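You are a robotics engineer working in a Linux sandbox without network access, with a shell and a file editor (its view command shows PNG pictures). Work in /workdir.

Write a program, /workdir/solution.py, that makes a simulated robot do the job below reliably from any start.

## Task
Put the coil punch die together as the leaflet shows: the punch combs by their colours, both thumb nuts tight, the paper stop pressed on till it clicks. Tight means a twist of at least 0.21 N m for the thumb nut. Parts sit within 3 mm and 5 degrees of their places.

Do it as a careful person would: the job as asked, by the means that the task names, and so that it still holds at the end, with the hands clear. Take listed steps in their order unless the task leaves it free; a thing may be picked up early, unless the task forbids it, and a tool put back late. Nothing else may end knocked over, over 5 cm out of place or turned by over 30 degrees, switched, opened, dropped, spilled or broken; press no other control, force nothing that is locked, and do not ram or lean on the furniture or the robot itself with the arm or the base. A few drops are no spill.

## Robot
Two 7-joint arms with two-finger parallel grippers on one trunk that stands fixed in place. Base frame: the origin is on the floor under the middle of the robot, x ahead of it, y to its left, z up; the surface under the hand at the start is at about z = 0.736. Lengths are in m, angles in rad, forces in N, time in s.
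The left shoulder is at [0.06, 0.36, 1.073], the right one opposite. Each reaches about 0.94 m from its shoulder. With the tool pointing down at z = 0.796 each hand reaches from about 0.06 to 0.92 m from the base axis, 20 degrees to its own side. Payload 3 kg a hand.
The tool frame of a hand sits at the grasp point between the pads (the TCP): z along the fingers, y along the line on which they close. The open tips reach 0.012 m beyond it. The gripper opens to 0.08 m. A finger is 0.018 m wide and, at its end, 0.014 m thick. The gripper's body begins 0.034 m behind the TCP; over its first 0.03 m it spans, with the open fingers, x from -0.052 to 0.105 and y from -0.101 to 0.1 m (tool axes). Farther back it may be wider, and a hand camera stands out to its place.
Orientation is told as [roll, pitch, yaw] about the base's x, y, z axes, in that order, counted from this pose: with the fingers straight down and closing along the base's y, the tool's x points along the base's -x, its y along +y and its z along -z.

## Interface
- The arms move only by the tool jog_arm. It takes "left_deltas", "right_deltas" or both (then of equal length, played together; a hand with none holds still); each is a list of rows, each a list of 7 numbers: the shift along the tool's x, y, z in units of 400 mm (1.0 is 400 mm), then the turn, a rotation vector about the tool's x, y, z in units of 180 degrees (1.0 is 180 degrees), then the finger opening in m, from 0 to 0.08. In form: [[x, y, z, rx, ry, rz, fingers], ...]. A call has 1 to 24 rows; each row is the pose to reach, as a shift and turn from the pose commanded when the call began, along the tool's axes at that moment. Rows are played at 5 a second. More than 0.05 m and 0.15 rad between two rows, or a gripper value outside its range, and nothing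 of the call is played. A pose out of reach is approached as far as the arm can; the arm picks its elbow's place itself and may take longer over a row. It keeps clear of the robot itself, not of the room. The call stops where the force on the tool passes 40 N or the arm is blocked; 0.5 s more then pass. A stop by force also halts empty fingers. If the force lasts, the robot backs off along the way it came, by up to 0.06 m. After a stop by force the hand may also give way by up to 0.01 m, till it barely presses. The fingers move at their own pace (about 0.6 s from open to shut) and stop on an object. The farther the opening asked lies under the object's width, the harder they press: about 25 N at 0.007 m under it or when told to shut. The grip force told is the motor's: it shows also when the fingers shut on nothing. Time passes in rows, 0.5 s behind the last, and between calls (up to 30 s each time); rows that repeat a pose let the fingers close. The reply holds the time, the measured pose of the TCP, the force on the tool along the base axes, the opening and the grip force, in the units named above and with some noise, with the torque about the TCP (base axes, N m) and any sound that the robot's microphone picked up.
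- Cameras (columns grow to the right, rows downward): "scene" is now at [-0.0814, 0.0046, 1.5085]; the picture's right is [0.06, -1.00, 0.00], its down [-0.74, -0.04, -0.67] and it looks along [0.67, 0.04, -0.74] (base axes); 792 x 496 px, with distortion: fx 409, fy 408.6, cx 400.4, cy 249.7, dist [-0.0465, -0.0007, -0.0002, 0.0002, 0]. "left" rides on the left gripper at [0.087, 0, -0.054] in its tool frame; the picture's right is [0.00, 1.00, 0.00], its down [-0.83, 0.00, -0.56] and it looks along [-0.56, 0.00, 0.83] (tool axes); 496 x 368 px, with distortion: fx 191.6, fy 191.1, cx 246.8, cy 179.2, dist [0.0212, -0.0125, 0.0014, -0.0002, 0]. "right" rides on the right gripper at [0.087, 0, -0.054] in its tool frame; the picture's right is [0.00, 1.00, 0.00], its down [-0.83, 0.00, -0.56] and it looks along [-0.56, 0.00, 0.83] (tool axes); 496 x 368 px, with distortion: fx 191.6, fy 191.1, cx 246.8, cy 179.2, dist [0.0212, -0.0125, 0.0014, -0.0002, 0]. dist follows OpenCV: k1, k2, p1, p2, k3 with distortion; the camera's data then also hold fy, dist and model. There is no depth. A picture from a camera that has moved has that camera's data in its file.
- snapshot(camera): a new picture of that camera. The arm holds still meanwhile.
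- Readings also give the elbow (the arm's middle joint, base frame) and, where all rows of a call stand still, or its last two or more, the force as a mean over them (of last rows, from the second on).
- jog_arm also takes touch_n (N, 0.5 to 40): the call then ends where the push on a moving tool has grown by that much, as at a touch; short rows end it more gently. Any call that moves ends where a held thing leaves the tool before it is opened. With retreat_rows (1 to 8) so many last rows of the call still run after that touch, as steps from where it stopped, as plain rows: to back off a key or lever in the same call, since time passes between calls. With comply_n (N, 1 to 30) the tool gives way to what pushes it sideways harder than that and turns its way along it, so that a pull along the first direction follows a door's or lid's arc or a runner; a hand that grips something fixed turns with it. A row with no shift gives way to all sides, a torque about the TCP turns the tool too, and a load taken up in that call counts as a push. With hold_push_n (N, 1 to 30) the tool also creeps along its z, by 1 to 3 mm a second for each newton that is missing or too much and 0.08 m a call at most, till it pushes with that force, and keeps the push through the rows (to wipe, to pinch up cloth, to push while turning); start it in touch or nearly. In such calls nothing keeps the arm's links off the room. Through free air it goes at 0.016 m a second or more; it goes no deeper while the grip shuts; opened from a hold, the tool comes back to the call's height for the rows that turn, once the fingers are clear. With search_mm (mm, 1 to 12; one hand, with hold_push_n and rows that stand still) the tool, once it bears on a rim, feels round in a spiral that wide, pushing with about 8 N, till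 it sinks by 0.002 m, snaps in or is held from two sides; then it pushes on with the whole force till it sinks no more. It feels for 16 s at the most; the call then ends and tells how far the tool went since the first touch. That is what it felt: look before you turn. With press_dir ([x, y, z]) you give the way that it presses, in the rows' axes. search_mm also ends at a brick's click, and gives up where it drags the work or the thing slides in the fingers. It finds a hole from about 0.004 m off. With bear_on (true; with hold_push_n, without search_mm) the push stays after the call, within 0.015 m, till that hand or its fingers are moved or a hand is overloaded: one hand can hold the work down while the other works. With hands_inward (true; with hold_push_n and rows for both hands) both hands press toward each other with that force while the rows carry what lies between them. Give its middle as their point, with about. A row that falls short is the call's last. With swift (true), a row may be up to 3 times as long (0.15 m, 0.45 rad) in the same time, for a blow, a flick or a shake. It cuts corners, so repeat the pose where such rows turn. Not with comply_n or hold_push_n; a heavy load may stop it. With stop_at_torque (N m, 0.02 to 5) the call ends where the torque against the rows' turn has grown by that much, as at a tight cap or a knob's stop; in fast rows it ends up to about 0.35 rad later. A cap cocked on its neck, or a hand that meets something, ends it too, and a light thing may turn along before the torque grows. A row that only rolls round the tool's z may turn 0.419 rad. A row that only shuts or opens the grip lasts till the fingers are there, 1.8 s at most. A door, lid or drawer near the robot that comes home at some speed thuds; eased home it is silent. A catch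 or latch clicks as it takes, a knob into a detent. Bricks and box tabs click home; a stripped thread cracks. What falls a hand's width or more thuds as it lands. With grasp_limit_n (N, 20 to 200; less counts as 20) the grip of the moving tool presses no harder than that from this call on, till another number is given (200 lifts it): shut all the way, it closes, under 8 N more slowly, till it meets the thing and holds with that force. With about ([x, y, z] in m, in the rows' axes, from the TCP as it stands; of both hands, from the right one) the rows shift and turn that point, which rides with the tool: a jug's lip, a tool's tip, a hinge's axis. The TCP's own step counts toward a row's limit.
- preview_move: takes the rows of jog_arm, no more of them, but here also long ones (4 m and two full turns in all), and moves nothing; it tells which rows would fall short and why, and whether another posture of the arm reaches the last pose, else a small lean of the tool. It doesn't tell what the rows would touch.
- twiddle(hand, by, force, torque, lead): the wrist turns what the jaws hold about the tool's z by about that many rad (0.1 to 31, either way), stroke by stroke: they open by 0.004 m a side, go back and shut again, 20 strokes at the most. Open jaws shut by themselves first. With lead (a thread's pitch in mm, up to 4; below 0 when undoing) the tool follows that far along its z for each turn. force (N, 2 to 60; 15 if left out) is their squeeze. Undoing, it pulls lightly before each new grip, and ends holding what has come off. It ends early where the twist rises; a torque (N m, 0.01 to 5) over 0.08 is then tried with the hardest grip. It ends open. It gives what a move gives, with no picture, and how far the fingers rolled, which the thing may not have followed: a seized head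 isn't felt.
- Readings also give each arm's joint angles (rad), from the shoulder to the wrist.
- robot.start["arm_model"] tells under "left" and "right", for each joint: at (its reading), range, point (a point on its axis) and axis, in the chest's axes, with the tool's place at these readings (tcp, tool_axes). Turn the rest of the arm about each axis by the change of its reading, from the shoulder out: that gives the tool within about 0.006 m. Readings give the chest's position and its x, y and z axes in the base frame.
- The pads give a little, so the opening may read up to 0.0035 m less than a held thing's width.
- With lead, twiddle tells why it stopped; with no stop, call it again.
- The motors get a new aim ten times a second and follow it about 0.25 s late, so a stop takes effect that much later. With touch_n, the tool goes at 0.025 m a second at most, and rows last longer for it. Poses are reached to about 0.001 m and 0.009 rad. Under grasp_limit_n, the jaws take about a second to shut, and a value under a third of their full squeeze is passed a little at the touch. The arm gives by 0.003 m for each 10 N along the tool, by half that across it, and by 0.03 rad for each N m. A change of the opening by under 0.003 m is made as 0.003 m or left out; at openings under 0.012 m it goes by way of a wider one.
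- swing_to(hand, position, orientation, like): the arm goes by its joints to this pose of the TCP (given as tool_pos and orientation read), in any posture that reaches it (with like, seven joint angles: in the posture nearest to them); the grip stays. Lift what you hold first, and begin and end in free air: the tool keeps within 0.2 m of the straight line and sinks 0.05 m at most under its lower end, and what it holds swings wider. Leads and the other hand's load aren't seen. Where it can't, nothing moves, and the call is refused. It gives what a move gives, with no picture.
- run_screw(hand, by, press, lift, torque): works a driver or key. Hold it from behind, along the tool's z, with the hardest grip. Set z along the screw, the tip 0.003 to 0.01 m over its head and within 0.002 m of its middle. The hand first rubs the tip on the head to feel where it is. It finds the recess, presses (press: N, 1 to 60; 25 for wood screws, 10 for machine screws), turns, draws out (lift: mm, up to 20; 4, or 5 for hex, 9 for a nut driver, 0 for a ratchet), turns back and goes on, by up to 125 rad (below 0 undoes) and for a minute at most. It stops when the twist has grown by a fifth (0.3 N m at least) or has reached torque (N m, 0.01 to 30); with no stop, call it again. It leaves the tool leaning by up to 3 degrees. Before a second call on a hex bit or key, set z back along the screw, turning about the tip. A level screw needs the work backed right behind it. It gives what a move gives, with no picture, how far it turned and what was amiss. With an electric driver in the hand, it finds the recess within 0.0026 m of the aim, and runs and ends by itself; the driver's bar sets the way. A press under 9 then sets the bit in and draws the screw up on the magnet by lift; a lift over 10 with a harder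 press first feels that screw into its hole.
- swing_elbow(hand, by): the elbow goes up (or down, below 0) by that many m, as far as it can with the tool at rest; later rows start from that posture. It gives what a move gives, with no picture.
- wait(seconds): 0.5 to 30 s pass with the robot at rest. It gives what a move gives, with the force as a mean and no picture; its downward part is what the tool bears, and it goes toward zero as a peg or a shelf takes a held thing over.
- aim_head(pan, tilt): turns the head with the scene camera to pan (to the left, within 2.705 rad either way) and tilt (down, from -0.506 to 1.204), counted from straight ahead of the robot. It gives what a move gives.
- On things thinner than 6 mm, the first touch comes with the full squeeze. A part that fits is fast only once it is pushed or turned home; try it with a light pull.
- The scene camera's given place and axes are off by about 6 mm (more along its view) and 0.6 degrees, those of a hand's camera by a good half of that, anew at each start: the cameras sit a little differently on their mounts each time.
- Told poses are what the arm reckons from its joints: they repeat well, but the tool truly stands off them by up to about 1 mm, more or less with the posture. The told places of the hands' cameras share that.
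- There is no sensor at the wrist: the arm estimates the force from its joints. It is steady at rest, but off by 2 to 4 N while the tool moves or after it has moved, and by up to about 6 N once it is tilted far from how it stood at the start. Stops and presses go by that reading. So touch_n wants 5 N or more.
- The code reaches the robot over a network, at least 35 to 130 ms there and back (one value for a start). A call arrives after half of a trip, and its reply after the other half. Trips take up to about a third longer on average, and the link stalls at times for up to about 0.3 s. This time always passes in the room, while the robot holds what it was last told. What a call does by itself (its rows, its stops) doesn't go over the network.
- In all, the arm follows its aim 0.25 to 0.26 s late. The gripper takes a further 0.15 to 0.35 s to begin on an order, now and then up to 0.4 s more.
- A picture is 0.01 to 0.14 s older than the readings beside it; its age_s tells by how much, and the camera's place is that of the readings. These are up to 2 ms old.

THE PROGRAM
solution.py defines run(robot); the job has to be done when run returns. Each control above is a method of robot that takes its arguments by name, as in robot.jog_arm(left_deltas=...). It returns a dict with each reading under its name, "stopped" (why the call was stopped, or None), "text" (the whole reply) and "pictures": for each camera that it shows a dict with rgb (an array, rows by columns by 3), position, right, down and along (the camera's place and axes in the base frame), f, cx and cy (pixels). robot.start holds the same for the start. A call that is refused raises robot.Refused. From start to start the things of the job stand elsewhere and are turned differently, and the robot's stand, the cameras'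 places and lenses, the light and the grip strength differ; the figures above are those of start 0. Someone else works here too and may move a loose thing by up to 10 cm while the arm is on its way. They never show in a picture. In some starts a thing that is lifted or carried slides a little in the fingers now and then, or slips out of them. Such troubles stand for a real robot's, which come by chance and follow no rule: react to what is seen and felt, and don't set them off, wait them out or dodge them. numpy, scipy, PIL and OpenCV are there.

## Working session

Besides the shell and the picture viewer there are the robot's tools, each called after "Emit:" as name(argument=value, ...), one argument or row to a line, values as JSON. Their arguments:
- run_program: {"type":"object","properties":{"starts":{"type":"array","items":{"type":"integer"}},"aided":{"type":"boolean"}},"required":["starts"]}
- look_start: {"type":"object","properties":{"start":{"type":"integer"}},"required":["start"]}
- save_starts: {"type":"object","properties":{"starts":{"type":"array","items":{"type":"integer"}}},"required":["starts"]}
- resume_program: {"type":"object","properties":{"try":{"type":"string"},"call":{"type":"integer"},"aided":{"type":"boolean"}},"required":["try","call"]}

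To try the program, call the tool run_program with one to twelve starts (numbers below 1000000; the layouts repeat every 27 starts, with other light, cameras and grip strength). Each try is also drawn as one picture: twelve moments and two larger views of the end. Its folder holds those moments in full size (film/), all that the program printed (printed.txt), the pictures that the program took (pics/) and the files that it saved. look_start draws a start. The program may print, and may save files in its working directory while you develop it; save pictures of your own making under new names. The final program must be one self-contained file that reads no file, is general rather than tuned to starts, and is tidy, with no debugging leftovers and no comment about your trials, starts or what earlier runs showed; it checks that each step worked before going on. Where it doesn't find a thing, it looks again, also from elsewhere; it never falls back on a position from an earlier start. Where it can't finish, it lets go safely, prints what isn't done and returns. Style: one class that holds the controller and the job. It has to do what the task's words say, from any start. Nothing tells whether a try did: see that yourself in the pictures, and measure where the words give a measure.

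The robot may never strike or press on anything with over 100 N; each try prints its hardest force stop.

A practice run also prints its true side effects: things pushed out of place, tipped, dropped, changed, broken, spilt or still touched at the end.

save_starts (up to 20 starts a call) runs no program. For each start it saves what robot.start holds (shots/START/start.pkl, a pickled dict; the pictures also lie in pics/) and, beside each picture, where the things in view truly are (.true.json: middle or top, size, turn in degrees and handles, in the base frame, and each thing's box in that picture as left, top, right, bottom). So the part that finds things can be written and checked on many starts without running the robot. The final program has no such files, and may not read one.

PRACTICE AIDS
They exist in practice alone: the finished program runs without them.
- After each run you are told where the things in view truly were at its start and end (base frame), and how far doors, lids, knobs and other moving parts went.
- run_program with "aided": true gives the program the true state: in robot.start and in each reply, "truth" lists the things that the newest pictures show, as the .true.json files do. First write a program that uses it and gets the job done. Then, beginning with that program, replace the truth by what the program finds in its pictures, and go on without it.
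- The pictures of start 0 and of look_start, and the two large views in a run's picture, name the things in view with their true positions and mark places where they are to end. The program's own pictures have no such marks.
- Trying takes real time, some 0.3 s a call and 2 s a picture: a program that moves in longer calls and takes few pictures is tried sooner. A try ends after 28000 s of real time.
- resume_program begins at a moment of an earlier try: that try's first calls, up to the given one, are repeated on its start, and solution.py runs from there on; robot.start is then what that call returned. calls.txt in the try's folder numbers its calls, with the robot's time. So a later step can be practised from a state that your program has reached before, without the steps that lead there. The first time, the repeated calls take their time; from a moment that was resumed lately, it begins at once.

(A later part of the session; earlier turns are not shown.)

```bash
cd /workdir && cat src/job.py
```

```text
# ---------------------------------------------------------------- the controller and the job

TABLE_GUESS = 0.736
WORKSPACE = np.array([[0.3, -0.55], [1.1, -0.55], [1.1, 0.75], [0.3, 0.75]])
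LOOSE_FORMS = (DIE_PLATE, GUIDE_PLATE, TOP_BAR, PAN, *COMBS.values(), SLEEVE, RING, STOP, NUT)


class DieAssembler:
    """Drives both arms and puts the die together. A RuntimeError stands for a setback within a step."""

    def __init__(self, robot):
        self.robot = robot
        start = robot.start
        chest = frame(start['chest position'], np.array(start['chest axes']).T)
        self.hands = [Record(name=name, side=side, arm=make_arm(start['arm_model'][name], chest), load=None,
                             camera=Record(name=name, error=np.eye(4)), asked=start[name + '_width'], parked=False)
                      for name, side in (('left', 1), ('right', -1))]
        self.head = Record(name='scene', error=np.eye(4))
        self.read(start)
        for hand in self.hands:
            hand.aim = hand.T
        self.table, self.region = TABLE_GUESS, WORKSPACE
        self.shoe, self.fixtures, self.loose, self.seated = None, [], [], []
        self.holds = {}

    # ---- what is known

    def known(self, *without):
        things = self.fixtures + self.seated + self.loose + [self.shoe] * (self.shoe is not None)
        return [t for t in things if all(t is not w for w in without)]

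    def ground(self, *without):
        return ground_of(self.known(*without), self.table)

    def holds_for(self, form):
        key = form.kind, form.colour
        if key not in self.holds:
            self.holds[key] = holds_of(form)
        return self.holds[key]

    # ---- moving

    def read(self, reply):
        for hand in self.hands:
            get = {key[len(hand.name) + 1:]: value for key, value in reply.items() if key.startswith(hand.name)}
            hand.T = frame(get['tool_pos'], Rotation.from_euler('xyz', get['orientation']).as_matrix()) @ DOWN
            hand.q, hand.force, hand.opening = np.array(get['joint angles']), np.array(get['ft_force']), get['width']
        return reply

    def play(self, hand, poses, **options):
        """Plays tool poses as rows and returns the reply."""
        rows = [np.r_[step[:3, 3] / 0.4, rotvec(step[:3, :3]) / np.pi, hand.asked].tolist()
                for step in (inv(hand.aim) @ T for T in poses)]
        reply = self.read(self.robot.jog_arm(**{hand.name + '_deltas': rows}, **options))
        if reply['stopped']:
            way = offset(hand.aim, poses[-1])
            share = (hand.T - hand.aim)[:3, 3] @ way[:3] / (way[:3] @ way[:3] + 1e-9)
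            poses = [nudged(hand.aim, way * np.clip(share, 0, 1))]
        hand.aim, hand.parked = poses[-1], False
        return reply

    def anchor(self, hand):
        """With the tool in free air, takes the measured pose for the commanded one if the two have parted."""
        if norm(offset(hand.aim, hand.T) * [1, 1, 1, 0.05, 0.05, 0.05]) > 1.5 * MM:
            hand.aim = hand.T

    def push(self, hand, force, rows=3, **options):
        """Presses straight down with the force."""
        return self.play(hand, [hand.aim] * rows, hold_push_n=force, press_dir=(-hand.aim[2, :3]).tolist(), **options)

    def jog(self, hand, goal, step=0.02, **options):
        """Moves the tool straight to the goal, by step a row; returns why it was stopped, if it was."""
        way = offset(hand.aim, goal)
        count = int(max(norm(way[:3]) / step, norm(way[3:]) / min(5 * step, 0.12))) + 1
        poses = [nudged(hand.aim, way * k / count) for k in range(1, count + 1)]
        for k in range(0, count, 24):
            stopped = self.play(hand, poses[k:k + 24], **options)['stopped']
            if stopped:
                return stopped
        return None

    def set_jaws(self, hand, opening):
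        if abs(opening - hand.asked) > MM / 2:
            hand.asked = float(np.clip(opening, 0, 0.08))
            self.play(hand, [hand.aim] * 2)

    def riding_points(self, hand):
        points = [BODY_POINTS[::2], finger_points(max(hand.opening, 0))[::3]]
        if hand.load:
            points.append(apply(hand.grip, surface_points(hand.load.form.solids, 8 * MM)))
        return np.vstack(points)

    def travel(self, hand, T, q, ground):
        """Takes the tool through free air to the pose T, in the posture q."""
        for other in self.hands:
            if other is not hand:
                self.park(other, ground)
        self.follow(hand, T, q, ground)

    def follow(self, hand, T, q, ground):
        points = self.riding_points(hand)
        gap = room(ground.maps[14], hand.T[None], points)[0]
        if gap < 10 * MM:
            self.jog(hand, raised(hand.aim, min(18 * MM - gap, 0.15)))
        stops = route(hand.arm, ground, points, hand.q, q)
        if stops is None:
            raise RuntimeError('no free way for the arm')
        for k, stop in enumerate(stops, 1):
            goal = T if k == len(stops) else forward(hand.arm, stop[None])[0][0]
            angles = Rotation.from_matrix((goal @ DOWN)[:3, :3]).as_euler('xyz')
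            reply = self.read(self.robot.swing_to(hand=hand.name, position=goal[:3, 3].tolist(),
                                                  orientation=angles.tolist(), like=stop.tolist()))
            hand.aim, hand.parked = hand.T if reply['stopped'] else goal, False
            if reply['stopped']:
                raise RuntimeError('the arm was stopped on its way: ' + reply['stopped'])
            self.check_load(hand)

    def park(self, hand, ground):
        if not hand.parked:
            T = frame([0.33, 0.6 * hand.side, self.table + 0.33]) @ tool_pose(0.6 * hand.side, 0)
            self.follow(hand, T, postures(hand.arm, ground, T[None])[0][0], ground)
            hand.parked = True

    def hover(self, hand, T, q, ground, least):
        """Travels to a free place straight above the pose T."""
        height = max(least, 18 * MM - room(ground.maps[14], T[None], self.riding_points(hand))[0])
        inward = unit((hand.arm.points[1] - T[:3, 3]) * [1, 1, 0])
        for back in (0, 0.01, 0.02, 0.04):
            above = frame(height * Z + back * inward) @ T
            found = near_posture(hand.arm, above, q)
            if found is not None:
                return self.travel(hand, above, found, ground)
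        raise RuntimeError('the place above the work is out of reach')

    # ---- seeing

    def snap(self, camera):
        self.read(self.robot.wait(seconds=0.5))
        picture = self.robot.snapshot(camera=camera.name)['pictures'][camera.name]
        return make_view(picture, camera, np.vstack([arm_solids(h.arm, h.q, h.T, h.opening) for h in self.hands]))

    def look_at(self, point, count, distances, hands=None, ground=None, had=()):
        """New views of a point from directions that differ from each other and from the views had."""
        solids = solids_of([t for t in self.known() if norm(t.T[:3, 3] - point) > 0.03])
        ground = ground or self.ground()
        offers = [v for hand in hands or self.hands for v in viewpoints(hand, ground, solids, point, distances)]
        views = []
        while offers and len(views) < count:
            ways = np.array([unit(v.T[:3, 3] - point) for v in (*had, *views)] + [-Z])
            offers.sort(key=lambda v: v.cost + 0.5 * v.hand.parked + 0.12 * np.abs(v.q - v.hand.q).max()
                        - 2.5 * min(norm(ways - v.way).min(), 0.9) - 0.7 * v.way[2])
            offer = offers.pop(0)
            self.set_jaws(offer.hand, 0.08)
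            try:
                self.travel(offer.hand, offer.T, offer.q, ground)
            except (RuntimeError, self.robot.Refused):
                continue
            views.append(self.snap(offer.hand.camera))
        return views

    def overview(self, ground):
        for hand in self.hands:
            self.park(hand, ground)
        return self.snap(self.head)

    def calibrate(self, things, views, reaches):
        """Fits the things and the cameras' mounts together."""
        cameras = [self.head] + [hand.camera for hand in self.hands]
        beliefs = [belief(t.T, 30, 0.0005, 0.1) if t.form.kind in FIXTURES else loose_belief(t) for t in things]
        adjust(things, beliefs, views, self.known(*things), reaches, 0.4, cameras)
        self.table = self.shoe.T[2, 3]

    def search(self, form, count, views, region=None):
        found = detect(form, count, views, self.known(), self.table, self.region if region is None else region)
        for view in views:
            view.maps.clear()
        return found[:count]

    def survey(self):
        """Finds the shoe, the things round it and the loose parts, and measures where the cameras sit."""
        blocks = [box((640, 0, 0), (560, 1400, 240)), box((900, 100, 0), (500, 1000, 580))]
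        unknown = ground_of([Record(form=Record(solids=blocks), T=frame(self.table * Z))], self.table)
        self.read(self.robot.aim_head(pan=0.1, tilt=0.85))
        views = [self.overview(unknown)]
        self.shoe = self.search(SHOE, 1, views)[0]
        for hand in self.hands:
            views += self.look_at(self.shoe.T[:3, 3] + 0.02 * Z, 3, (0.3, 0.38, 0.46), [hand], unknown)
        self.calibrate([self.shoe], views, ((12, 10, 8), (6, 5, 4), (3, 2, 2)))
        for form in (LEAFLET, BOARD):
            self.fixtures += self.search(form, 1, views)
        self.region = table_outline(*bare_table(views, self.known(), self.table, WORKSPACE), self.shoe.T[:3, 3])
        self.fixtures += self.search(RACK, 1, views)
        for fixture, count in zip(self.fixtures[1:], (5, 3)):
            views += self.look_at(fixture.T[:3, 3] + 0.02 * Z, count, (0.22, 0.28))
        for hand in self.hands[::-1]:
            views += self.look_at(self.shoe.T[:3, 3] + 0.04 * Z, 2, (0.2, 0.26), [hand])
        self.fixtures.pop()
        self.calibrate([self.shoe] + self.fixtures[1:], views, ((4, 3, 2), (2, 1.5)))
        self.region = table_outline(*bare_table(views, self.known(), self.table, WORKSPACE), self.shoe.T[:3, 3])
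        for form in LOOSE_FORMS:
            self.loose += self.search(form, sum(s.form is form for step in STEPS for s in step), views)
            if form is PAN:
                self.fixtures += self.search(RACK, 1, views)
        self.calibrate([self.shoe] + [t for t in self.loose if t.rating > CLEAR_RATING], views, ((2, 1.5, 1.5),))
        return views

    # ---- handling

    def check_load(self, hand):
        if hand.load and hand.opening < hand.width - 6 * MM:
            hand.load = None
            raise RuntimeError('the part is not in the jaws')

    def pick(self, thing, plan):
        hand, ground = plan.hand, self.ground(thing)
        spare = next((s for s in (24 * MM, 16 * MM, 10 * MM, 7 * MM)
                      if room(ground.maps[1], plan.take[None], finger_points(plan.width + s))[0] > 0), 4 * MM)
        self.set_jaws(hand, 0.08)
        self.hover(hand, plan.take, plan.take_posture, self.ground(), 0.04)
        view, before = self.snap(hand.camera), thing.T
        adjust([thing], [belief(thing.T, 1, 0.05)], [view], self.known(thing), ((4, 3), (2, 1.5)))
        thing.rating = rating(thing, [view], solids_of(self.known(thing)))
        self.note('pick', thing, view, before)
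        if thing.rating < 0.25:
            raise RuntimeError('the part is not where it was')
        take = frame(thing.T[:3, 3] - before[:3, 3]) @ plan.take
        self.set_jaws(hand, plan.width + spare)
        self.jog(hand, raised(take, 0.03))
        if self.descend(hand, take, 3 * MM) > 2.5 * MM:
            raise RuntimeError('the fingers met something')
        self.set_jaws(hand, 0)
        grip = inv(hand.T) @ thing.T
        planned = inv(take) @ thing.T
        grip[1, 3] = planned[1, 3]
        hand.load, hand.grip, hand.width = thing, inv(plan.hold), plan.width
        hand.grip[[0, 2], 3] = grip[[0, 2], 3]
        self.loose = [t for t in self.loose if t is not thing]
        self.check_load(hand)
        self.jog(hand, raised(hand.aim, 0.03), 5 * MM)
        self.check_load(hand)
        self.measure_load(hand, self.snap(hand.camera), 1.0)

    def descend(self, hand, goal, step, touch=6):
        """Lowers the tool to the goal unless it touches something; tells how far above the goal it ended."""
        stopped = self.jog(hand, goal, step, touch_n=touch)
        self.note('down', hand, goal, stopped)
        return hand.T[2, 3] - goal[2, 3]

    def measure_load(self, hand, view, slack):
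        thing = hand.load
        thing.T = before = hand.T @ hand.grip
        axes = hand.T[:3, :3]
        prior = belief(thing.T, np.array([slack, 0.3, slack]), np.array([0.006, 0.06 * slack, 0.006]), axes=axes)
        adjust([thing], [prior], [view], self.known(), ((5, 4, 3), (2, 1.5)))
        hand.grip = inv(hand.T) @ thing.T
        thing.rating = rating(thing, [view], solids_of(self.known()))
        self.note('load', thing, view, before)

    def measure_die(self, view, load=()):
        seen = Record(form=SHOE, T=self.shoe.T)
        adjust([seen], [belief(seen.T, 0.2, 0.001, 0.002)], [view], [*self.known(self.shoe), *load], ((3, 2), (1.5, 1.5)))
        seen.rating = rating(seen, [view], solids_of([*self.known(self.shoe), *load]))
        self.note('die', seen, view, self.shoe.T)
        return seen.T

    def placement(self, hand, T, drop):
        """The best way to leave the held thing at the pose T."""
        holds = Record(poses=inv(hand.grip)[None], widths=np.array([hand.width]), families=np.zeros(1, int))
        option = hold_options([hand], self.ground(), hand.load.form, holds, T, 4 * MM, drop, 0.3)[hand.name]
        if not np.isfinite(option.costs[0]):
            raise RuntimeError('the part cannot be put there as it is held')
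        return option.poses[0], option.postures[0], option.lifts[0]

    def insert(self, hand, place):
        thing, ground = hand.load, self.ground()
        tool, q, drop = self.placement(hand, self.shoe.T @ place.T, DROPS.get(thing.form.kind, 0) + 2 * MM)
        home = inv(self.shoe.T) @ raised(tool, -drop) @ hand.grip
        entry = place.entry * MM
        self.hover(hand, tool, q, ground, entry - drop + 0.015)
        self.jog(hand, raised(self.shoe.T @ home @ inv(hand.grip), entry + 8 * MM), 6 * MM)
        view = self.snap(hand.camera)
        self.measure_load(hand, view, 0.6)
        goal = self.measure_die(view, [thing]) @ home @ inv(hand.grip)
        self.jog(hand, raised(goal, entry + 3 * MM), 2 * MM)
        if thing.form is NUT:
            self.descend(hand, goal, 1 * MM)
            return
        left = self.descend(hand, raised(goal, max(entry - 4 * MM, drop)), 1 * MM) + max(entry - 4 * MM - drop, 0)
        if left < max(entry - 4 * MM - drop, 0) + 1.5 * MM:
            left = self.descend(hand, raised(goal, drop), 2 * MM)
        for _ in range(3):
            if left > 1.5 * MM:
                self.push(hand, 7, search_mm=2.5)
                left = hand.T[2, 3] - goal[2, 3] - drop
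                self.note('down', hand, raised(goal, drop), 0)
        if left > 1.5 * MM:
            raise RuntimeError('the part does not go home')
        self.release(hand, self.shoe.T @ home)
        self.seated.append(thing)

    def release(self, hand, T):
        thing, hand.load = hand.load, None
        self.set_jaws(hand, hand.width + 5 * MM)
        thing.T = T
        self.anchor(hand)
        self.jog(hand, raised(hand.aim, 0.03), 8 * MM)

    def bring(self, place):
        form, offers = place.form, []
        holds = self.holds_for(form)
        target = hold_options(self.hands, self.ground(), form, holds, self.shoe.T @ place.T, 4 * MM, DROPS.get(form.kind, 0))
        for thing in self.loose:
            if thing.form is form:
                source = hold_options(self.hands, self.ground(thing), form, holds, thing.T, 4 * MM)
                plan = best_transfer(self.hands, holds, source, target)
                if plan:
                    offers.append((plan, thing))
        plan, thing = min(offers, key=lambda o: o[0].cost)
        self.note('plan', plan)
        self.pick(thing, plan)
        self.insert(plan.hand, place)
```

```bash
cd /workdir && cat dev.py devrun.py sub.py lg solution.py; cat tmp/d2.py; ls runs
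```

```text
import pickle,glob,json,sys,os,time
for f in ('geo','vis','kin','parts','find','plan','job'):
    if os.path.exists(f'/workdir/src/{f}.py'): exec(compile(open(f'/workdir/src/{f}.py').read(),f'/workdir/src/{f}.py','exec'))
np.set_printoptions(precision=3,suppress=True,linewidth=180)
cv2.setNumThreads(1)
sys.path.insert(0,'/workdir')
from mont import mont
NONE=np.zeros((0,16))
def at(x,y,z,yaw): return frame(np.array([x,y,z])*MM)@turn(Z,np.radians(yaw))
def rundir(s): return '%03d_start%d'%(11+s//9,s)
def load(s,n): return pickle.load(open(f'/workdir/runs/{rundir(s)}/snap_{n}.pkl','rb'))
def truth(s): return load(s,'scene')['truth']
def layout(s):
    d=[t for t in truth(s) if t['name']=='die plate'][0]
    return frame([*d['centre'][:2],d['centre'][2]-.027])@turn(Z,np.radians(d['yaw']+90))
def dataset(s,errors=None):
    st=pickle.load(open(f'/workdir/shots/{s}/start.pkl','rb'))
    chest=frame(st['chest position'],np.array(st['chest axes']).T)
    arms={n:make_arm(st['arm_model'][n],chest) for n in('left','right')}
    cams={n:Record(name=n,error=np.eye(4) if errors is None else errors[n]) for n in('left','right','scene')}
    out={}
    for n in ['r%d'%i for i in range(7)]+['l%d'%i for i in range(6)]+['scene']:
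        if not os.path.exists(f'/workdir/runs/{rundir(s)}/snap_{n}.pkl'): continue
        r=load(s,n); cam,p=list(r['pictures'].items())[0]; S=r.get('state')
        rob=NONE if S is None else np.vstack([arm_solids(arms[h],np.array(S[h+'_joint angles']),frame(S[h+'_tool_pos'],Rotation.from_euler('xyz',S[h+'_orientation']).as_matrix())@DOWN,S[h+'_width']) for h in arms])
        out[n]=make_view(p,cams[cam],rob)
    return out,cams
def pic(v): return np.clip(v.rgb[...,::-1]*165,0,255).astype(np.uint8)
def draw(v,items,k=4,pad=12,flip=True,others=NONE,size=None):
    pts=[project(v,apply(T,seen_edges(form,T,v,others)[0]))[0] for form,T in items]
    pts=np.vstack(pts)
    if not len(pts): return np.zeros((10,10,3),np.uint8)
    lo=np.maximum(pts.min(0)-pad,0).astype(int); hi=(pts.max(0)+pad).astype(int)
    c=np.ascontiguousarray(pic(v)[lo[1]:hi[1],lo[0]:hi[0]])
    if size: k=size/max(c.shape[:2])
    im=cv2.resize(c,None,fx=k,fy=k,interpolation=cv2.INTER_CUBIC)
    for q in np.round((pts-lo+.5)*k-.5).astype(int):
        im[max(q[1],0):q[1]+2,max(q[0],0):q[0]+2]=(255,0,255)
    return im[::-1,::-1].copy() if flip and v.camera.name!='scene' else im
def ortho(v,T,ur,vr,res,grid=10):
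    u=np.arange(ur[0],ur[1],res); w=np.arange(vr[1],vr[0],-res)
    P=apply(T,np.stack([*np.meshgrid(u,w),np.zeros((len(w),len(u)))],-1)*MM)
    im=np.ascontiguousarray(sample(np.ascontiguousarray(pic(v)),project(v,P)[0],cv2.INTER_CUBIC))
    if grid:
        for k in range(int(np.ceil(ur[0]/grid)),int(ur[1]/grid)+1):
            c=int(round((k*grid-ur[0])/res))
            if c<im.shape[1]: im[::5,c]=(0,255,255); k%2 or cv2.putText(im,str(k*grid),(c+1,10),0,.35,(0,0,255))
        for k in range(int(np.ceil(vr[0]/grid)),int(vr[1]/grid)+1):
            c=int(round((vr[1]-k*grid)/res))
            if c<im.shape[0]: im[c,::5]=(0,255,255); k%2 or cv2.putText(im,str(k*grid),(0,c-1),0,.35,(0,0,255))
    return im
def pfit(build,x0,sets,reaches=(3,2,2,1.5,1.5)):
    """build(x)->form ; sets: list of (T,views,others); fits the dims x with all poses free"""
    from scipy.spatial import cKDTree
    x=dict(x0); keys=list(x); Ts=[s[0] for s in sets]
    for reach in reaches:
        f=build(x); alt=[build({**x,k:x[k]+1e-3}) for k in keys]; n=len(keys)
        dP=[]
        for a in alt:
            dd,j=cKDTree(a.edges[:,:9]).query(f.edges[:,:9]); dP.append((a.edges[j,:3]-f.edges[:,:3])/1e-3*(dd<1e-4)[:,None])
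        tree=cKDTree(f.edges[:,:6]); rows=[]
        for i,(_,views,others) in enumerate(sets):
            T=Ts[i]
            for v in views:
                P,D,W=seen_edges(f,T,v,others)
                if not len(P): continue
                j=tree.query(np.c_[P,D])[1]; Pw=apply(T,P); uv,nn,g=edge_normals(v,Pw,D@T[:3,:3].T); s,c=find_edges(v,uv,nn,reach)
                J=np.zeros((len(P),n+6*len(sets))); J[:,:n]=np.array([((d[j]@T[:3,:3].T)*g).sum(1) for d in dP]).T
                J[:,n+6*i:n+6*i+6]=np.c_[g*MM,np.cross(Pw-T[:3,3],g)*.01]; rows.append((J,s,c*W))
        A,b,w=(np.concatenate(r) for r in zip(*rows)); d=np.zeros(A.shape[1])
        for it in range(4):
            ww=w/(1+((b-A@d)/(reach*.3 if it else reach))**2)**2
            d=np.linalg.solve(A.T@(A*ww[:,None])+.3*np.eye(A.shape[1]),A.T@(ww*b))
        for k,dk in zip(keys,d): x[k]+=dk
        Ts=[nudged(T,d[n+6*i:n+6*i+6]*[MM,MM,MM,.01,.01,.01]) for i,T in enumerate(Ts)]
    print('n',len(b),'med|r|',np.median(np.abs((b-A@d)[w>.5])).round(3),{k:round(float(x[k]),2) for k in keys})
    return x,Ts
FORM={'chip pan':PAN,'die plate':DIE_PLATE,'guide plate':GUIDE_PLATE,'top bar':TOP_BAR,'spacer ring':RING,'pillar sleeve':SLEEVE,'thumb nut':NUT}
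def formof(t): return FORM.get(t['name']) or COMBS[{41:'blue',43:'yellow',45:'red'}[round(t['size'][2]*1000)]]
def labels():
    L={**pickle.load(open('/workdir/tmp/lab0.pkl','rb')),**pickle.load(open('/workdir/tmp/lab1.pkl','rb'))}
    return {s:[Record(name=n,form=FORM.get(n) or COMBS[c],T=T,a=a) for n,c,T,a in l] for s,l in L.items()}
ALL=[SHOE,LEAFLET,BOARD,RACK,DIE_PLATE,GUIDE_PLATE,TOP_BAR,PAN,*COMBS.values(),SLEEVE,RING,STOP,NUT]
def form(k,c): return [f for f in ALL if f.kind==k and f.colour==c][0]
def dets(s): return [Record(form=form(k,c),T=T,rating=r) for k,c,T,r in pickle.load(open(f'/workdir/tmp/det{s}.pkl','rb'))]
def _shared(): return ALL+[p for st in STEPS for p in st]
def freeze(x,path):
    sh={id(f):i for i,f in enumerate(_shared())}
    with open(path,'wb') as f:
        p=pickle.Pickler(f); p.persistent_id=lambda o:sh.get(id(o)); p.dump(x)
def thaw(path):
    with open(path,'rb') as f:
        u=pickle.Unpickler(f); u.persistent_load=lambda i:_shared()[i]; return u.load()
def vload(run,k,cams=None):
    d=Record(**thaw(f'/workdir/runs/{run}/v%03d.pkl'%k)); d.view=make_view(d.picture,cams[d.camera.name] if cams else d.camera,d.robot); return d
exec(open('/workdir/dev.py').read())
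import traceback,copy
class Counting:
    """numbers the robot's calls, keeps the last reply"""
    def __init__(s,robot,log): s.r=robot; s.n=0; s.start=robot.start; s.Refused=robot.Refused; s.last=robot.start; s.log=log; s.t=robot.start['time_s']
    def __getattr__(s,name):
        f=getattr(s.r,name)
        def call(**kw):
            s.n+=1
            try: r=f(**kw)
            except s.r.Refused as e: s.log('REFUSED',name,str(e)[:200]); raise
            s.last=r; s.t=r.get('time_s',s.t)
            if name in('twiddle',) or r.get('stopped') or 'search_mm' in kw or 'microphone' in r['text'] or 'sound' in r['text'].lower():
                st=r.get('stopped') or ''
                x=' / '.join(l for l in r['text'].split('\n') if not l.startswith(('left_','right_','chest','time_s','head')) and 'joints allow' not in l and 'as much as was asked' not in l)
                if x or 'as much as was asked' not in st: s.log('  <%s>'%name,'' if 'as much as was asked' in st or st in x else st,x[:400])
            return r
        return call
def mmdeg(o): return '%s %s'%((o[:3]*1000).round(1),np.degrees(o[3:]).round(1))
class Dev(DieAssembler):
    def __init__(s,robot,resume=None):
        s.file=open('log.txt','w'); s.k=0; s.t0=time.process_time()
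        r=Counting(robot,s.log)
        if resume is None: DieAssembler.__init__(s,r)
        else:
            s.__dict__.update(thaw(resume)); s.robot=r; s.holds={}; r.n=s.calls
    def log(s,*a): print('%4d %5.0f %4.0f'%(s.robot.n,s.robot.t,time.process_time()-s.t0) if hasattr(s,'robot') else '',*a,file=s.file,flush=True)
    def save(s,name):
        s.read(s.robot.wait(seconds=.5)); s.calls=s.robot.n
        freeze({k:v for k,v in s.__dict__.items() if k not in('robot','file','holds','t0')},f'state_{name}.pkl'); s.log('SAVED',name)
    def snap(s,camera):
        v=DieAssembler.snap(s,camera); s.k+=1; v.k=s.k
        freeze(dict(picture=s.robot.last['pictures'][camera.name],camera=camera,robot=v.robot,known=s.known(),hands=s.hands,truth=s.robot.last.get('truth'),table=s.table,region=s.region),'v%03d.pkl'%s.k)
        return v
    def note(s,what,*a):
        if what in('pick','load','die','seat'):
            t,v,b=a; o=offset(b,t.T); R=(v.told@inv(LENS))[:3,:3] if what=='load' else s.shoe.T[:3,:3]
            s.log(what,t.form.kind,'v%d'%v.k,mmdeg(np.r_[o[:3]@R,o[3:]@R]),'r%.2f'%t.rating)
            cv2.imwrite('n%03d_%s.jpg'%(v.k,what),draw(v,[(t.form,t.T)],size=480,pad=25,others=solids_of(s.known(t))))
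        elif what=='down':
            h,aim,st=a; s.log('  down z%.1f'%((h.T[2,3]-s.table)*1000),'err',((h.T-aim)[:3,3]@s.shoe.T[:3,:3]*1000).round(1),'F',h.force,'w%.1f'%(h.opening*1000),'STOP' if st else '')
        elif what=='plan':
            p=a[0]; s.log('plan',p.hand.name,'c%.1f w%.0f lean %.0f>%.0f drop %.0f'%(p.cost,p.width*1000,*[np.degrees(np.arccos(-T[2,2]))*np.sign(T[2,0]) for T in(p.take,p.leave)],p.drop*1000))
        else: s.log(what,*a)
def sub(p,*pairs):
    p='/workdir/'+p; s=open(p).read()
    for a,b in pairs:
        assert s.count(a)==1,(p,s.count(a),a)
        s=s.replace(a,b)
    open(p,'w').write(s)
def between(p,a,b,new):
    p='/workdir/'+p; s=open(p).read(); i=s.index(a); j=s.index(b,i+1) if b else len(s)
    open(p,'w').write(s[:i]+new+s[j:])
#!/bin/bash
# usage: lg [run] ; prints the log compactly
d=${1:-$(ls -d /workdir/runs/* | tail -1)}; [ -d "$d" ] || d=$(ls -d /workdir/runs/$1* | head -1)
sed 's/  */ /g; s/\[ /[/g; s/ \]/]/g' $d/log.txt
exec(open('/workdir/devrun.py').read())
def run(robot):
    d=Dev(robot,'/workdir/runs/016_start7/state_nut.pkl')
    try:
        h=d.hands[1]; h.load=None; d.read(robot.start); h.aim=h.T; h.asked=.046
        def yaw():
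            r=d.robot.snapshot(camera='right'); return [t['yaw'] for t in r['truth'] if t['name']=='thumb nut'][0]
        def sweep(name,n,step,look=False):
            out=[]; T0=h.T
            for k in range(n):
                r=d.play(h,[h.aim@turn(Z,step/2)]+[h.aim@turn(Z,step)]*2)
                out.append('%.2f(%.1f)'%(r['right_torque'][2],np.degrees(offset(h.aim,h.T)[5]))+(' y%d'%yaw() if look and k%3==2 else ''))
            d.log(name,' '.join(out),'w%.1f'%(h.opening*1000),r['right_gripper_force'])
        sweep('free+',6,.1); sweep('free-',6,-.1)
        d.set_jaws(h,0); d.log(yaw()); sweep('grip+',12,.04,True); sweep('grip-',18,-.04,True)
        d.log(d.robot.last.keys())
    except Exception: d.log(traceback.format_exc()[-700:])
exec(open('/workdir/dev.py').read())
big=pickle.load(open('tmp/big.pkl','rb')); L=labels()
REG0=np.array([[.3,-.55],[1.1,-.55],[1.1,.75],[.3,.75]])
def turnerr(t,T):
    if t.form.kind in('ring','sleeve'): return np.degrees(np.arccos(min(1,abs(t.T[:3,2]@T[:3,2]))))
    if t.form.kind=='nut': return np.degrees(np.arccos(min(1,t.T[:3,2]@T[:3,2])))
    fl=[np.eye(4),turn(Z,np.pi)]+([turn(X,np.pi),turn(Y,np.pi)] if t.form.kind=='plate' else [])
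    return min(np.degrees(norm(offset(t.T@f,T)[3:])) for f in fl)
S=[int(a) for a in sys.argv[2:]] or range(27); res={}
for s in S[int(sys.argv[1])::2]:
    V,cams=dataset(s,big[s]['E']); t0=time.time(); known=[]; line=''; vs=list(V.values()); z=big[s]['T']['shoe'][2,3]; low=1; high=0
    REG=REG0
    for f in (SHOE,LEAFLET):
        c=detect(f,1,vs,known,z,REG); known.append(c[0]); T=big[s]['T'][f.kind]
        if (f is not LEAFLET and (norm((c[0].T-T)[:2,3])>.004 or turnerr(c[0],T)>2)) or c[0].rating<.5: line+=' | %s %.0f %.0f r%.2f'%(f.kind,norm((c[0].T-T)[:2,3])*1000,turnerr(c[0],T),c[0].rating)
    g,b=bare_table(vs,known,z,REG); REG=table_outline(g,b,known[0].T[:3,3]); im=cv2.polylines(np.uint8(b)*128,[np.int32((REG-g[0,0])[:,::-1]/.005)],True,255); cv2.imwrite(f'tmp/tab{s}.png',im)
    known.append(wooden_slab(BOARD,vs,known,z,REG)); known.append(wooden_slab(RACK,vs,known,z,REG))
    for t in known[2:]:
        if norm((t.T-big[s]['T'][t.form.kind])[:2,3])>.003 or turnerr(t,big[s]['T'][t.form.kind])>2: line+=' | BAD '+t.form.kind
    t1=time.time()
    for f,n in ((DIE_PLATE,1),(GUIDE_PLATE,1),(TOP_BAR,1),(PAN,1),(COMBS['blue'],2),(COMBS['red'],1),(COMBS['yellow'],2),(SLEEVE,2),(RING,2),(STOP,1),(NUT,2)):
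        c=detect(f,n,vs,known,z,REG); known+=c[:n]
        if len(c)>n and c[n].rating>.45: line+=' | (%s false %.2f)'%(f.kind,c[n].rating)
        if len(c)<n: line+=' | %s %s MISSING'%(f.kind,f.colour)
        for t in c[:n]:
            if f is STOP: line+=' | stop %.2f'%t.rating if t.rating<.5 else ''; continue
            l=min([l for l in L[s] if l.form is f] or [Record(T=big[s]['T']['rack'])],key=lambda l:norm((l.T-t.T)[:3,3])); e=norm((l.T-t.T)[:3,3])*1000
            if e>2 or turnerr(t,l.T)>8 or t.rating<.45: line+=' | %s %s %.0fmm %.0fdeg r%.2f'%(f.kind,f.colour,e,turnerr(t,l.T),t.rating)
    print(s,'%.0f+%.0fs'%(t1-t0,time.time()-t1),line,flush=True)
    pickle.dump([(t.form.kind,t.form.colour,t.T,t.rating) for t in known],open(f'tmp/det{s}.pkl','wb'))
003_start5
004_start0
005_start0
006_start0
007_start0
008_start0
009_start0
010_start0
011_start0
011_start1
011_start2
011_start3
011_start4
011_start5
011_start6
011_start7
011_start8
012_start10
012_start11
012_start12
012_start13
012_start14
012_start15
012_start16
012_start17
012_start9
013_start18
013_start19
013_start20
013_start21
013_start22
013_start23
013_start24
013_start25
013_start26
014_start7
015_start7
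016_start7
017_start7
018_start7
```

View /workdir/start0/pics/000_scene.png

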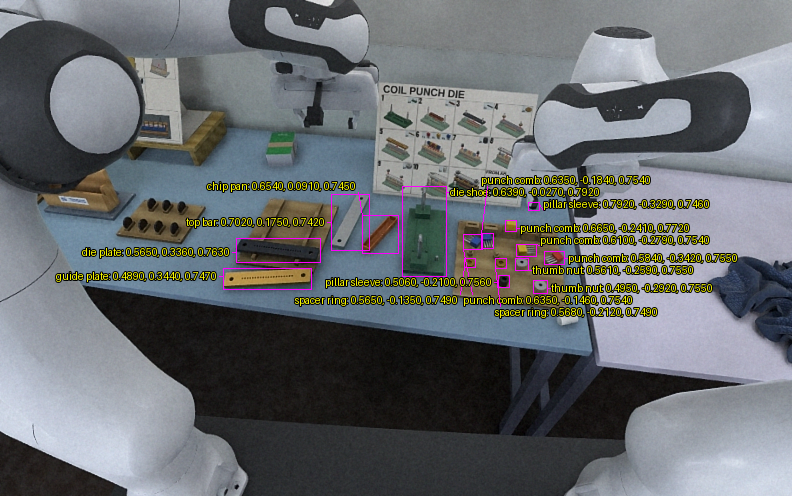

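```bash
cd /workdir && ./lg 016 | cut -c1-150 | head -120; ls runs/016_start7 | head -50 | tr '\n' ' '; cat tmp/p1.py; cat mont.py
```

```text
 273 421 0 SAVED 41
 273 421 0 ===== yellow comb
 273 421 2 plan right c0.9 w16 lean -10>-10 drop 0
 279 432 3 pick comb v38 [-0. -0.1 0.3] [-1.3 -2.9 -0.3] r0.70
 282 438 3 down z45.1 err [0.3 0.3 0.1] F [0.7 0.7 1.1] w31.9 
 286 442 3 load comb v39 [0.1 0.3 -0.2] [-0.3 0.8 -0.] r0.75
 292 451 3 load comb v40 [0.2 0.2 0.3] [-0.3 -0.2 -0.] r0.59
 292 451 3 die shoe v40 [0.2 0.2 -0.1] [-0. 0. -0.1] r0.38
 294 454 3 down z104.2 err [0. 0.1 -0.1] F [1.3 0. -0.2] w15.4 
 295 457 3 down z86.3 err [-0.4 0.6 1.] F [0.9 -0.6 1.6] w15.4 STOP
 298 461 3 SAVED 42
 298 461 3 ===== red comb
 298 461 5 plan right c0.7 w16 lean -1>0 drop 0
 303 470 5 pick comb v41 [0.2 -0.2 -0.1] [-2.3 0.4 0.8] r0.68
 306 474 5 down z38.5 err [-0.4 0.3 -0.4] F [0.4 0. 2.3] w40.0 
 310 479 5 load comb v42 [0.3 0.4 0.] [-0.4 0.8 -0.1] r0.58
 315 486 5 load comb v43 [-0. 0.2 -0.3] [0. 0.4 0.] r0.43
 315 486 5 die shoe v43 [0.1 0.2 -0.] [-0. 0. -0.] r0.37
 317 489 5 down z97.7 err [-0.1 0.3 -0.1] F [0.9 -0.1 1.6] w15.9 
 318 492 5 down z78.0 err [-0.1 0.4 1.2] F [0.8 -1.1 3.4] w15.9 
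 321 496 5 SAVED 43
 321 496 5 ===== yellow comb
 321 496 6 plan right c0.8 w16 lean 2>0 drop 0
 327 506 6 pick comb v44 [-0.5 -0.4 0.3] [-0.6 3.3 1.2] r0.73
 330 511 6 down z37.4 err [0.2 0.1 0.4] F [2. 0.1 2.3] w40.0 
 334 515 6 load comb v45 [0.7 0.2 0.] [-0.3 -0.9 -0.] r0.56
 340 524 7 load comb v46 [-0.1 0. -0.2] [-0.2 -0.1 -0.1] r0.72
 340 524 7 die shoe v46 [0. 0.1 0.] [-0. 0. -0.] r0.38
 342 528 7 down z96.7 err [-0.1 -0.1 0.2] F [1.1 -0.5 1.9] w15.9 
 343 531 7 down z78.3 err [0. 0.2 0.8] F [0. 0. 1.7] w15.9 STOP
 346 535 7 SAVED 44
 346 535 7 ===== blue comb
 346 535 8 plan right c0.7 w16 lean -1>0 drop 0
 352 542 9 pick comb v47 [0.3 0.2 -0.1] [0.1 -1.3 -0.7] r0.78
 355 548 9 down z34.8 err [-0. 0.1 -0.1] F [1.1 -0.2 2.] w39.7 
 359 552 9 load comb v48 [-0.3 0.3 -0.3] [-0.1 1.3 0.1] r0.65
 365 560 9 load comb v49 [-0.1 -0.1 -0.2] [-0.2 0.2 -0.1] r0.63
 365 560 9 die shoe v49 [-0. 0. 0.] [-0. 0. -0.] r0.44
 367 564 9 down z93.6 err [0. -0.4 -0.2] F [0.7 0.2 1.] w15.9 
 368 566 9 down z77.9 err [0.1 0. 1.1] F [-0.2 0.1 4.1] w15.9 
 371 570 9 SAVED 50
 371 570 9 ===== sleeve
 371 570 12 plan left c0.7 w22 lean -19>-20 drop 0
 381 589 12 pick sleeve v50 [-0.4 0.2 -0.2] [-0.5 0. -0.1] r0.83
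 384 594 12 down z16.0 err [-0.2 -0.2 -0.] F [0.2 0.5 1.4] w45.9 
 388 598 12 load sleeve v51 [0.2 0.1 -0.6] [0.1 -0.3 -0.] r0.66
 393 604 12 load sleeve v52 [0.1 -0. 0.1] [-0. 0.5 0.] r0.63
 393 604 12 die shoe v52 [0. -0.1 -0.] [0. -0. 0.] r0.27
 395 608 12 down z124.4 err [-0.1 0.2 0.1] F [-1. 1. 1.6] w21.6 
 396 610 13 down z111.2 err [-0.1 0.5 31.9] F [-0.6 1.2 0.8] w21.6 STOP
 397 617 13 <jog_arm> the left tool went since the first touch: [-0.0009, 0.0004, 0.0] / stopped in row 3 (left hand): it sank and bears again, or is 
 397 617 13 down z80.0 err [0.8 -0.4 0.7] F [-0.9 0.1 1.4] w21.6 
 400 621 13 SAVED 51
 400 621 13 ===== sleeve
 400 621 15 plan right c0.7 w22 lean -10>-10 drop 1
 409 638 15 pick sleeve v53 [0.1 -0.3 -0.5] [-0. 0.3 -0.3] r0.82
 412 643 15 down z17.4 err [-0.4 0.4 -0.1] F [0.7 1.1 1.6] w45.9 
 416 648 15 load sleeve v54 [0.1 -0.1 -0.8] [-0. 0.1 0.] r0.75
 420 652 15 load sleeve v55 [-0. 0.3 -0.1] [0.1 0.2 -0.] r0.56
 420 652 15 die shoe v55 [0.1 0.2 -0.1] [-0. 0. 0.] r0.32
 422 656 15 down z125.3 err [-0.2 0.2 -0.] F [1.9 0.6 0.2] w21.3 
 423 661 15 down z81.5 err [-0.2 0.2 1.2] F [1.2 0.5 1.7] w21.3 STOP
 426 665 15 SAVED 60
 426 665 15 ===== top bar
 426 665 16 plan left c0.7 w36 lean 5>5 drop 0
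 435 680 16 pick plate v56 [0.1 0. 0.5] [-0.5 -0.5 -0.] r0.92
 438 685 16 down z31.5 err [-0.1 -0.2 -0.2] F [0.1 -0.3 0.6] w59.4 
 442 690 16 load plate v57 [-0.2 0.4 0.1] [0. 0.2 0.] r0.87
 448 698 17 load plate v58 [0.1 -0.2 -0.] [0. -0. -0.] r0.86
 448 698 17 die shoe v58 [0. -0.1 0.] [-0. -0. -0.] r0.18
 450 701 17 down z117.2 err [0.3 -0.4 -0.1] F [-0.4 0.3 -0.3] w35.9 
 451 704 17 down z94.4 err [-0. -0.1 1.1] F [0.4 1.3 1.7] w35.9 
 454 708 17 SAVED 70
 454 708 17 ===== thumb nut
 454 708 19 plan right c0.7 w28 lean -11>-10 drop 0
 461 722 20 pick nut v59 [0.2 0.1 0.2] [0.2 0.3 0.] r0.73
 464 727 20 down z24.8 err [-0.3 -0.1 -0.5] F [0.3 0.6 1.4] w44.0 
 468 731 20 load nut v60 [0.6 0.1 -0.5] [0. -0.2 -0.] r0.72
 473 736 20 load nut v61 [0.1 0.1 -0.] [0.1 0.3 -0.] r0.69
 473 736 20 die shoe v61 [0.1 -0.2 0.] [0. 0. 0.1] r0.35
 475 741 20 down z119.5 err [0.5 0.5 8.9] F [1.9 1.7 2.8] w29.4 STOP
 476 742 20 SAVED nut
calls.txt film film.png log.txt n038_pick.jpg n039_load.jpg n040_die.jpg n040_load.jpg n041_pick.jpg n042_load.jpg n043_die.jpg n043_load.jpg n044_pick.jpg n045_load.jpg n046_die.jpg n046_load.jpg n047_pick.jpg n048_load.jpg n049_die.jpg n049_load.jpg n050_pick.jpg n051_load.jpg n052_die.jpg n052_load.jpg n053_pick.jpg n054_load.jpg n055_die.jpg n055_load.jpg n056_pick.jpg n057_load.jpg n058_die.jpg n058_load.jpg n059_pick.jpg n060_load.jpg n061_die.jpg n061_load.jpg pics printed.txt solution.py state_41.pkl state_42.pkl state_43.pkl state_44.pkl state_50.pkl state_51.pkl state_60.pkl state_70.pkl state_nut.pkl v038.pkl v039.pkl exec(open('/workdir/dev.py').read())
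big=pickle.load(open('tmp/big.pkl','rb')); L=labels()
t0=time.time(); H={id(f):holds_of(f) for f in ALL[4:]}
print('holds %.1fs'%(time.time()-t0),[len(h.costs) for h in H.values()])
def world(s):
    st=pickle.load(open(f'/workdir/shots/{s}/start.pkl','rb')); chest=frame(st['chest position'],np.array(st['chest axes']).T)
    hands=[Record(name=n,arm=make_arm(st['arm_model'][n],chest)) for n in('left','right')]
    D=dets(s); T=big[s]['T']
    fix=[Record(form=f,T=T[f.kind]) for f in(SHOE,BOARD,RACK)]+[t for t in D if t.form is LEAFLET]
    parts=[Record(form=l.form,T=l.T) for l in L[s]]+[t for t in D if t.form is STOP and t.rating>.5]
    for t in parts:
        if t.form.kind=='plate' and t.T[2,2]<0: t.T=t.T@turn(X,np.pi)
    return hands,fix,parts,T['shoe'][2,3]
if __name__=='__main__':
  S=[int(a) for a in sys.argv[2:]] or range(27)
  for s in S[int(sys.argv[1])::2]:
    hands,fix,parts,z=world(s); shoe=fix[0]; line=''; t0=time.time()
    for step in STEPS:
      for st in step:
        c=[t for t in parts if t.form is st.form]
        if not c: continue
        t=c[0]; parts=[p for p in parts if p is not t]; g=ground_of(fix+parts,z); h=H[id(t.form)]
        a=hold_options(hands,g,t.form,h,t.T,4*MM); b=hold_options(hands,g,t.form,h,shoe.T@st.T,4*MM,DROPS.get(t.form.kind,0))
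        p=best_transfer(hands,h,a,b)
        if p is None: line+=' [%s a%s b%s]'%(t.form.kind,*[''.join(n[0] for n in o if np.isfinite(o[n].costs).any()) for o in(a,b)])
        else: line+=' %s%s%.1f'%(t.form.kind[:2],p.hand.name[0].upper(),p.cost)
        fix.append(Record(form=t.form,T=shoe.T@st.T))
    print(s,'%.0fs'%(time.time()-t0),'(%.2f %.2f %.0f)'%(*shoe.T[:2,3],np.degrees(np.arctan2(shoe.T[1,0],shoe.T[0,0]))),line,flush=True)
import sys,pickle,cv2,numpy as np
def mont(ims,cols,out,scale=1):
    ims=[cv2.resize(i,None,fx=scale,fy=scale,interpolation=cv2.INTER_CUBIC) if scale!=1 else i for i in ims]
    h=max(i.shape[0] for i in ims); w=max(i.shape[1] for i in ims)
    ims=[np.pad(i,((0,h-i.shape[0]),(0,w-i.shape[1]),(0,0))) for i in ims]
    while len(ims)%cols: ims.append(np.zeros_like(ims[0]))
    cv2.imwrite(out,np.vstack([np.hstack(ims[i:i+cols]) for i in range(0,len(ims),cols)]))
def snap(run,n):
    r=pickle.load(open(f'/workdir/runs/{run}/snap_{n}.pkl','rb'))
    return list(r['pictures'].values())[0]
```

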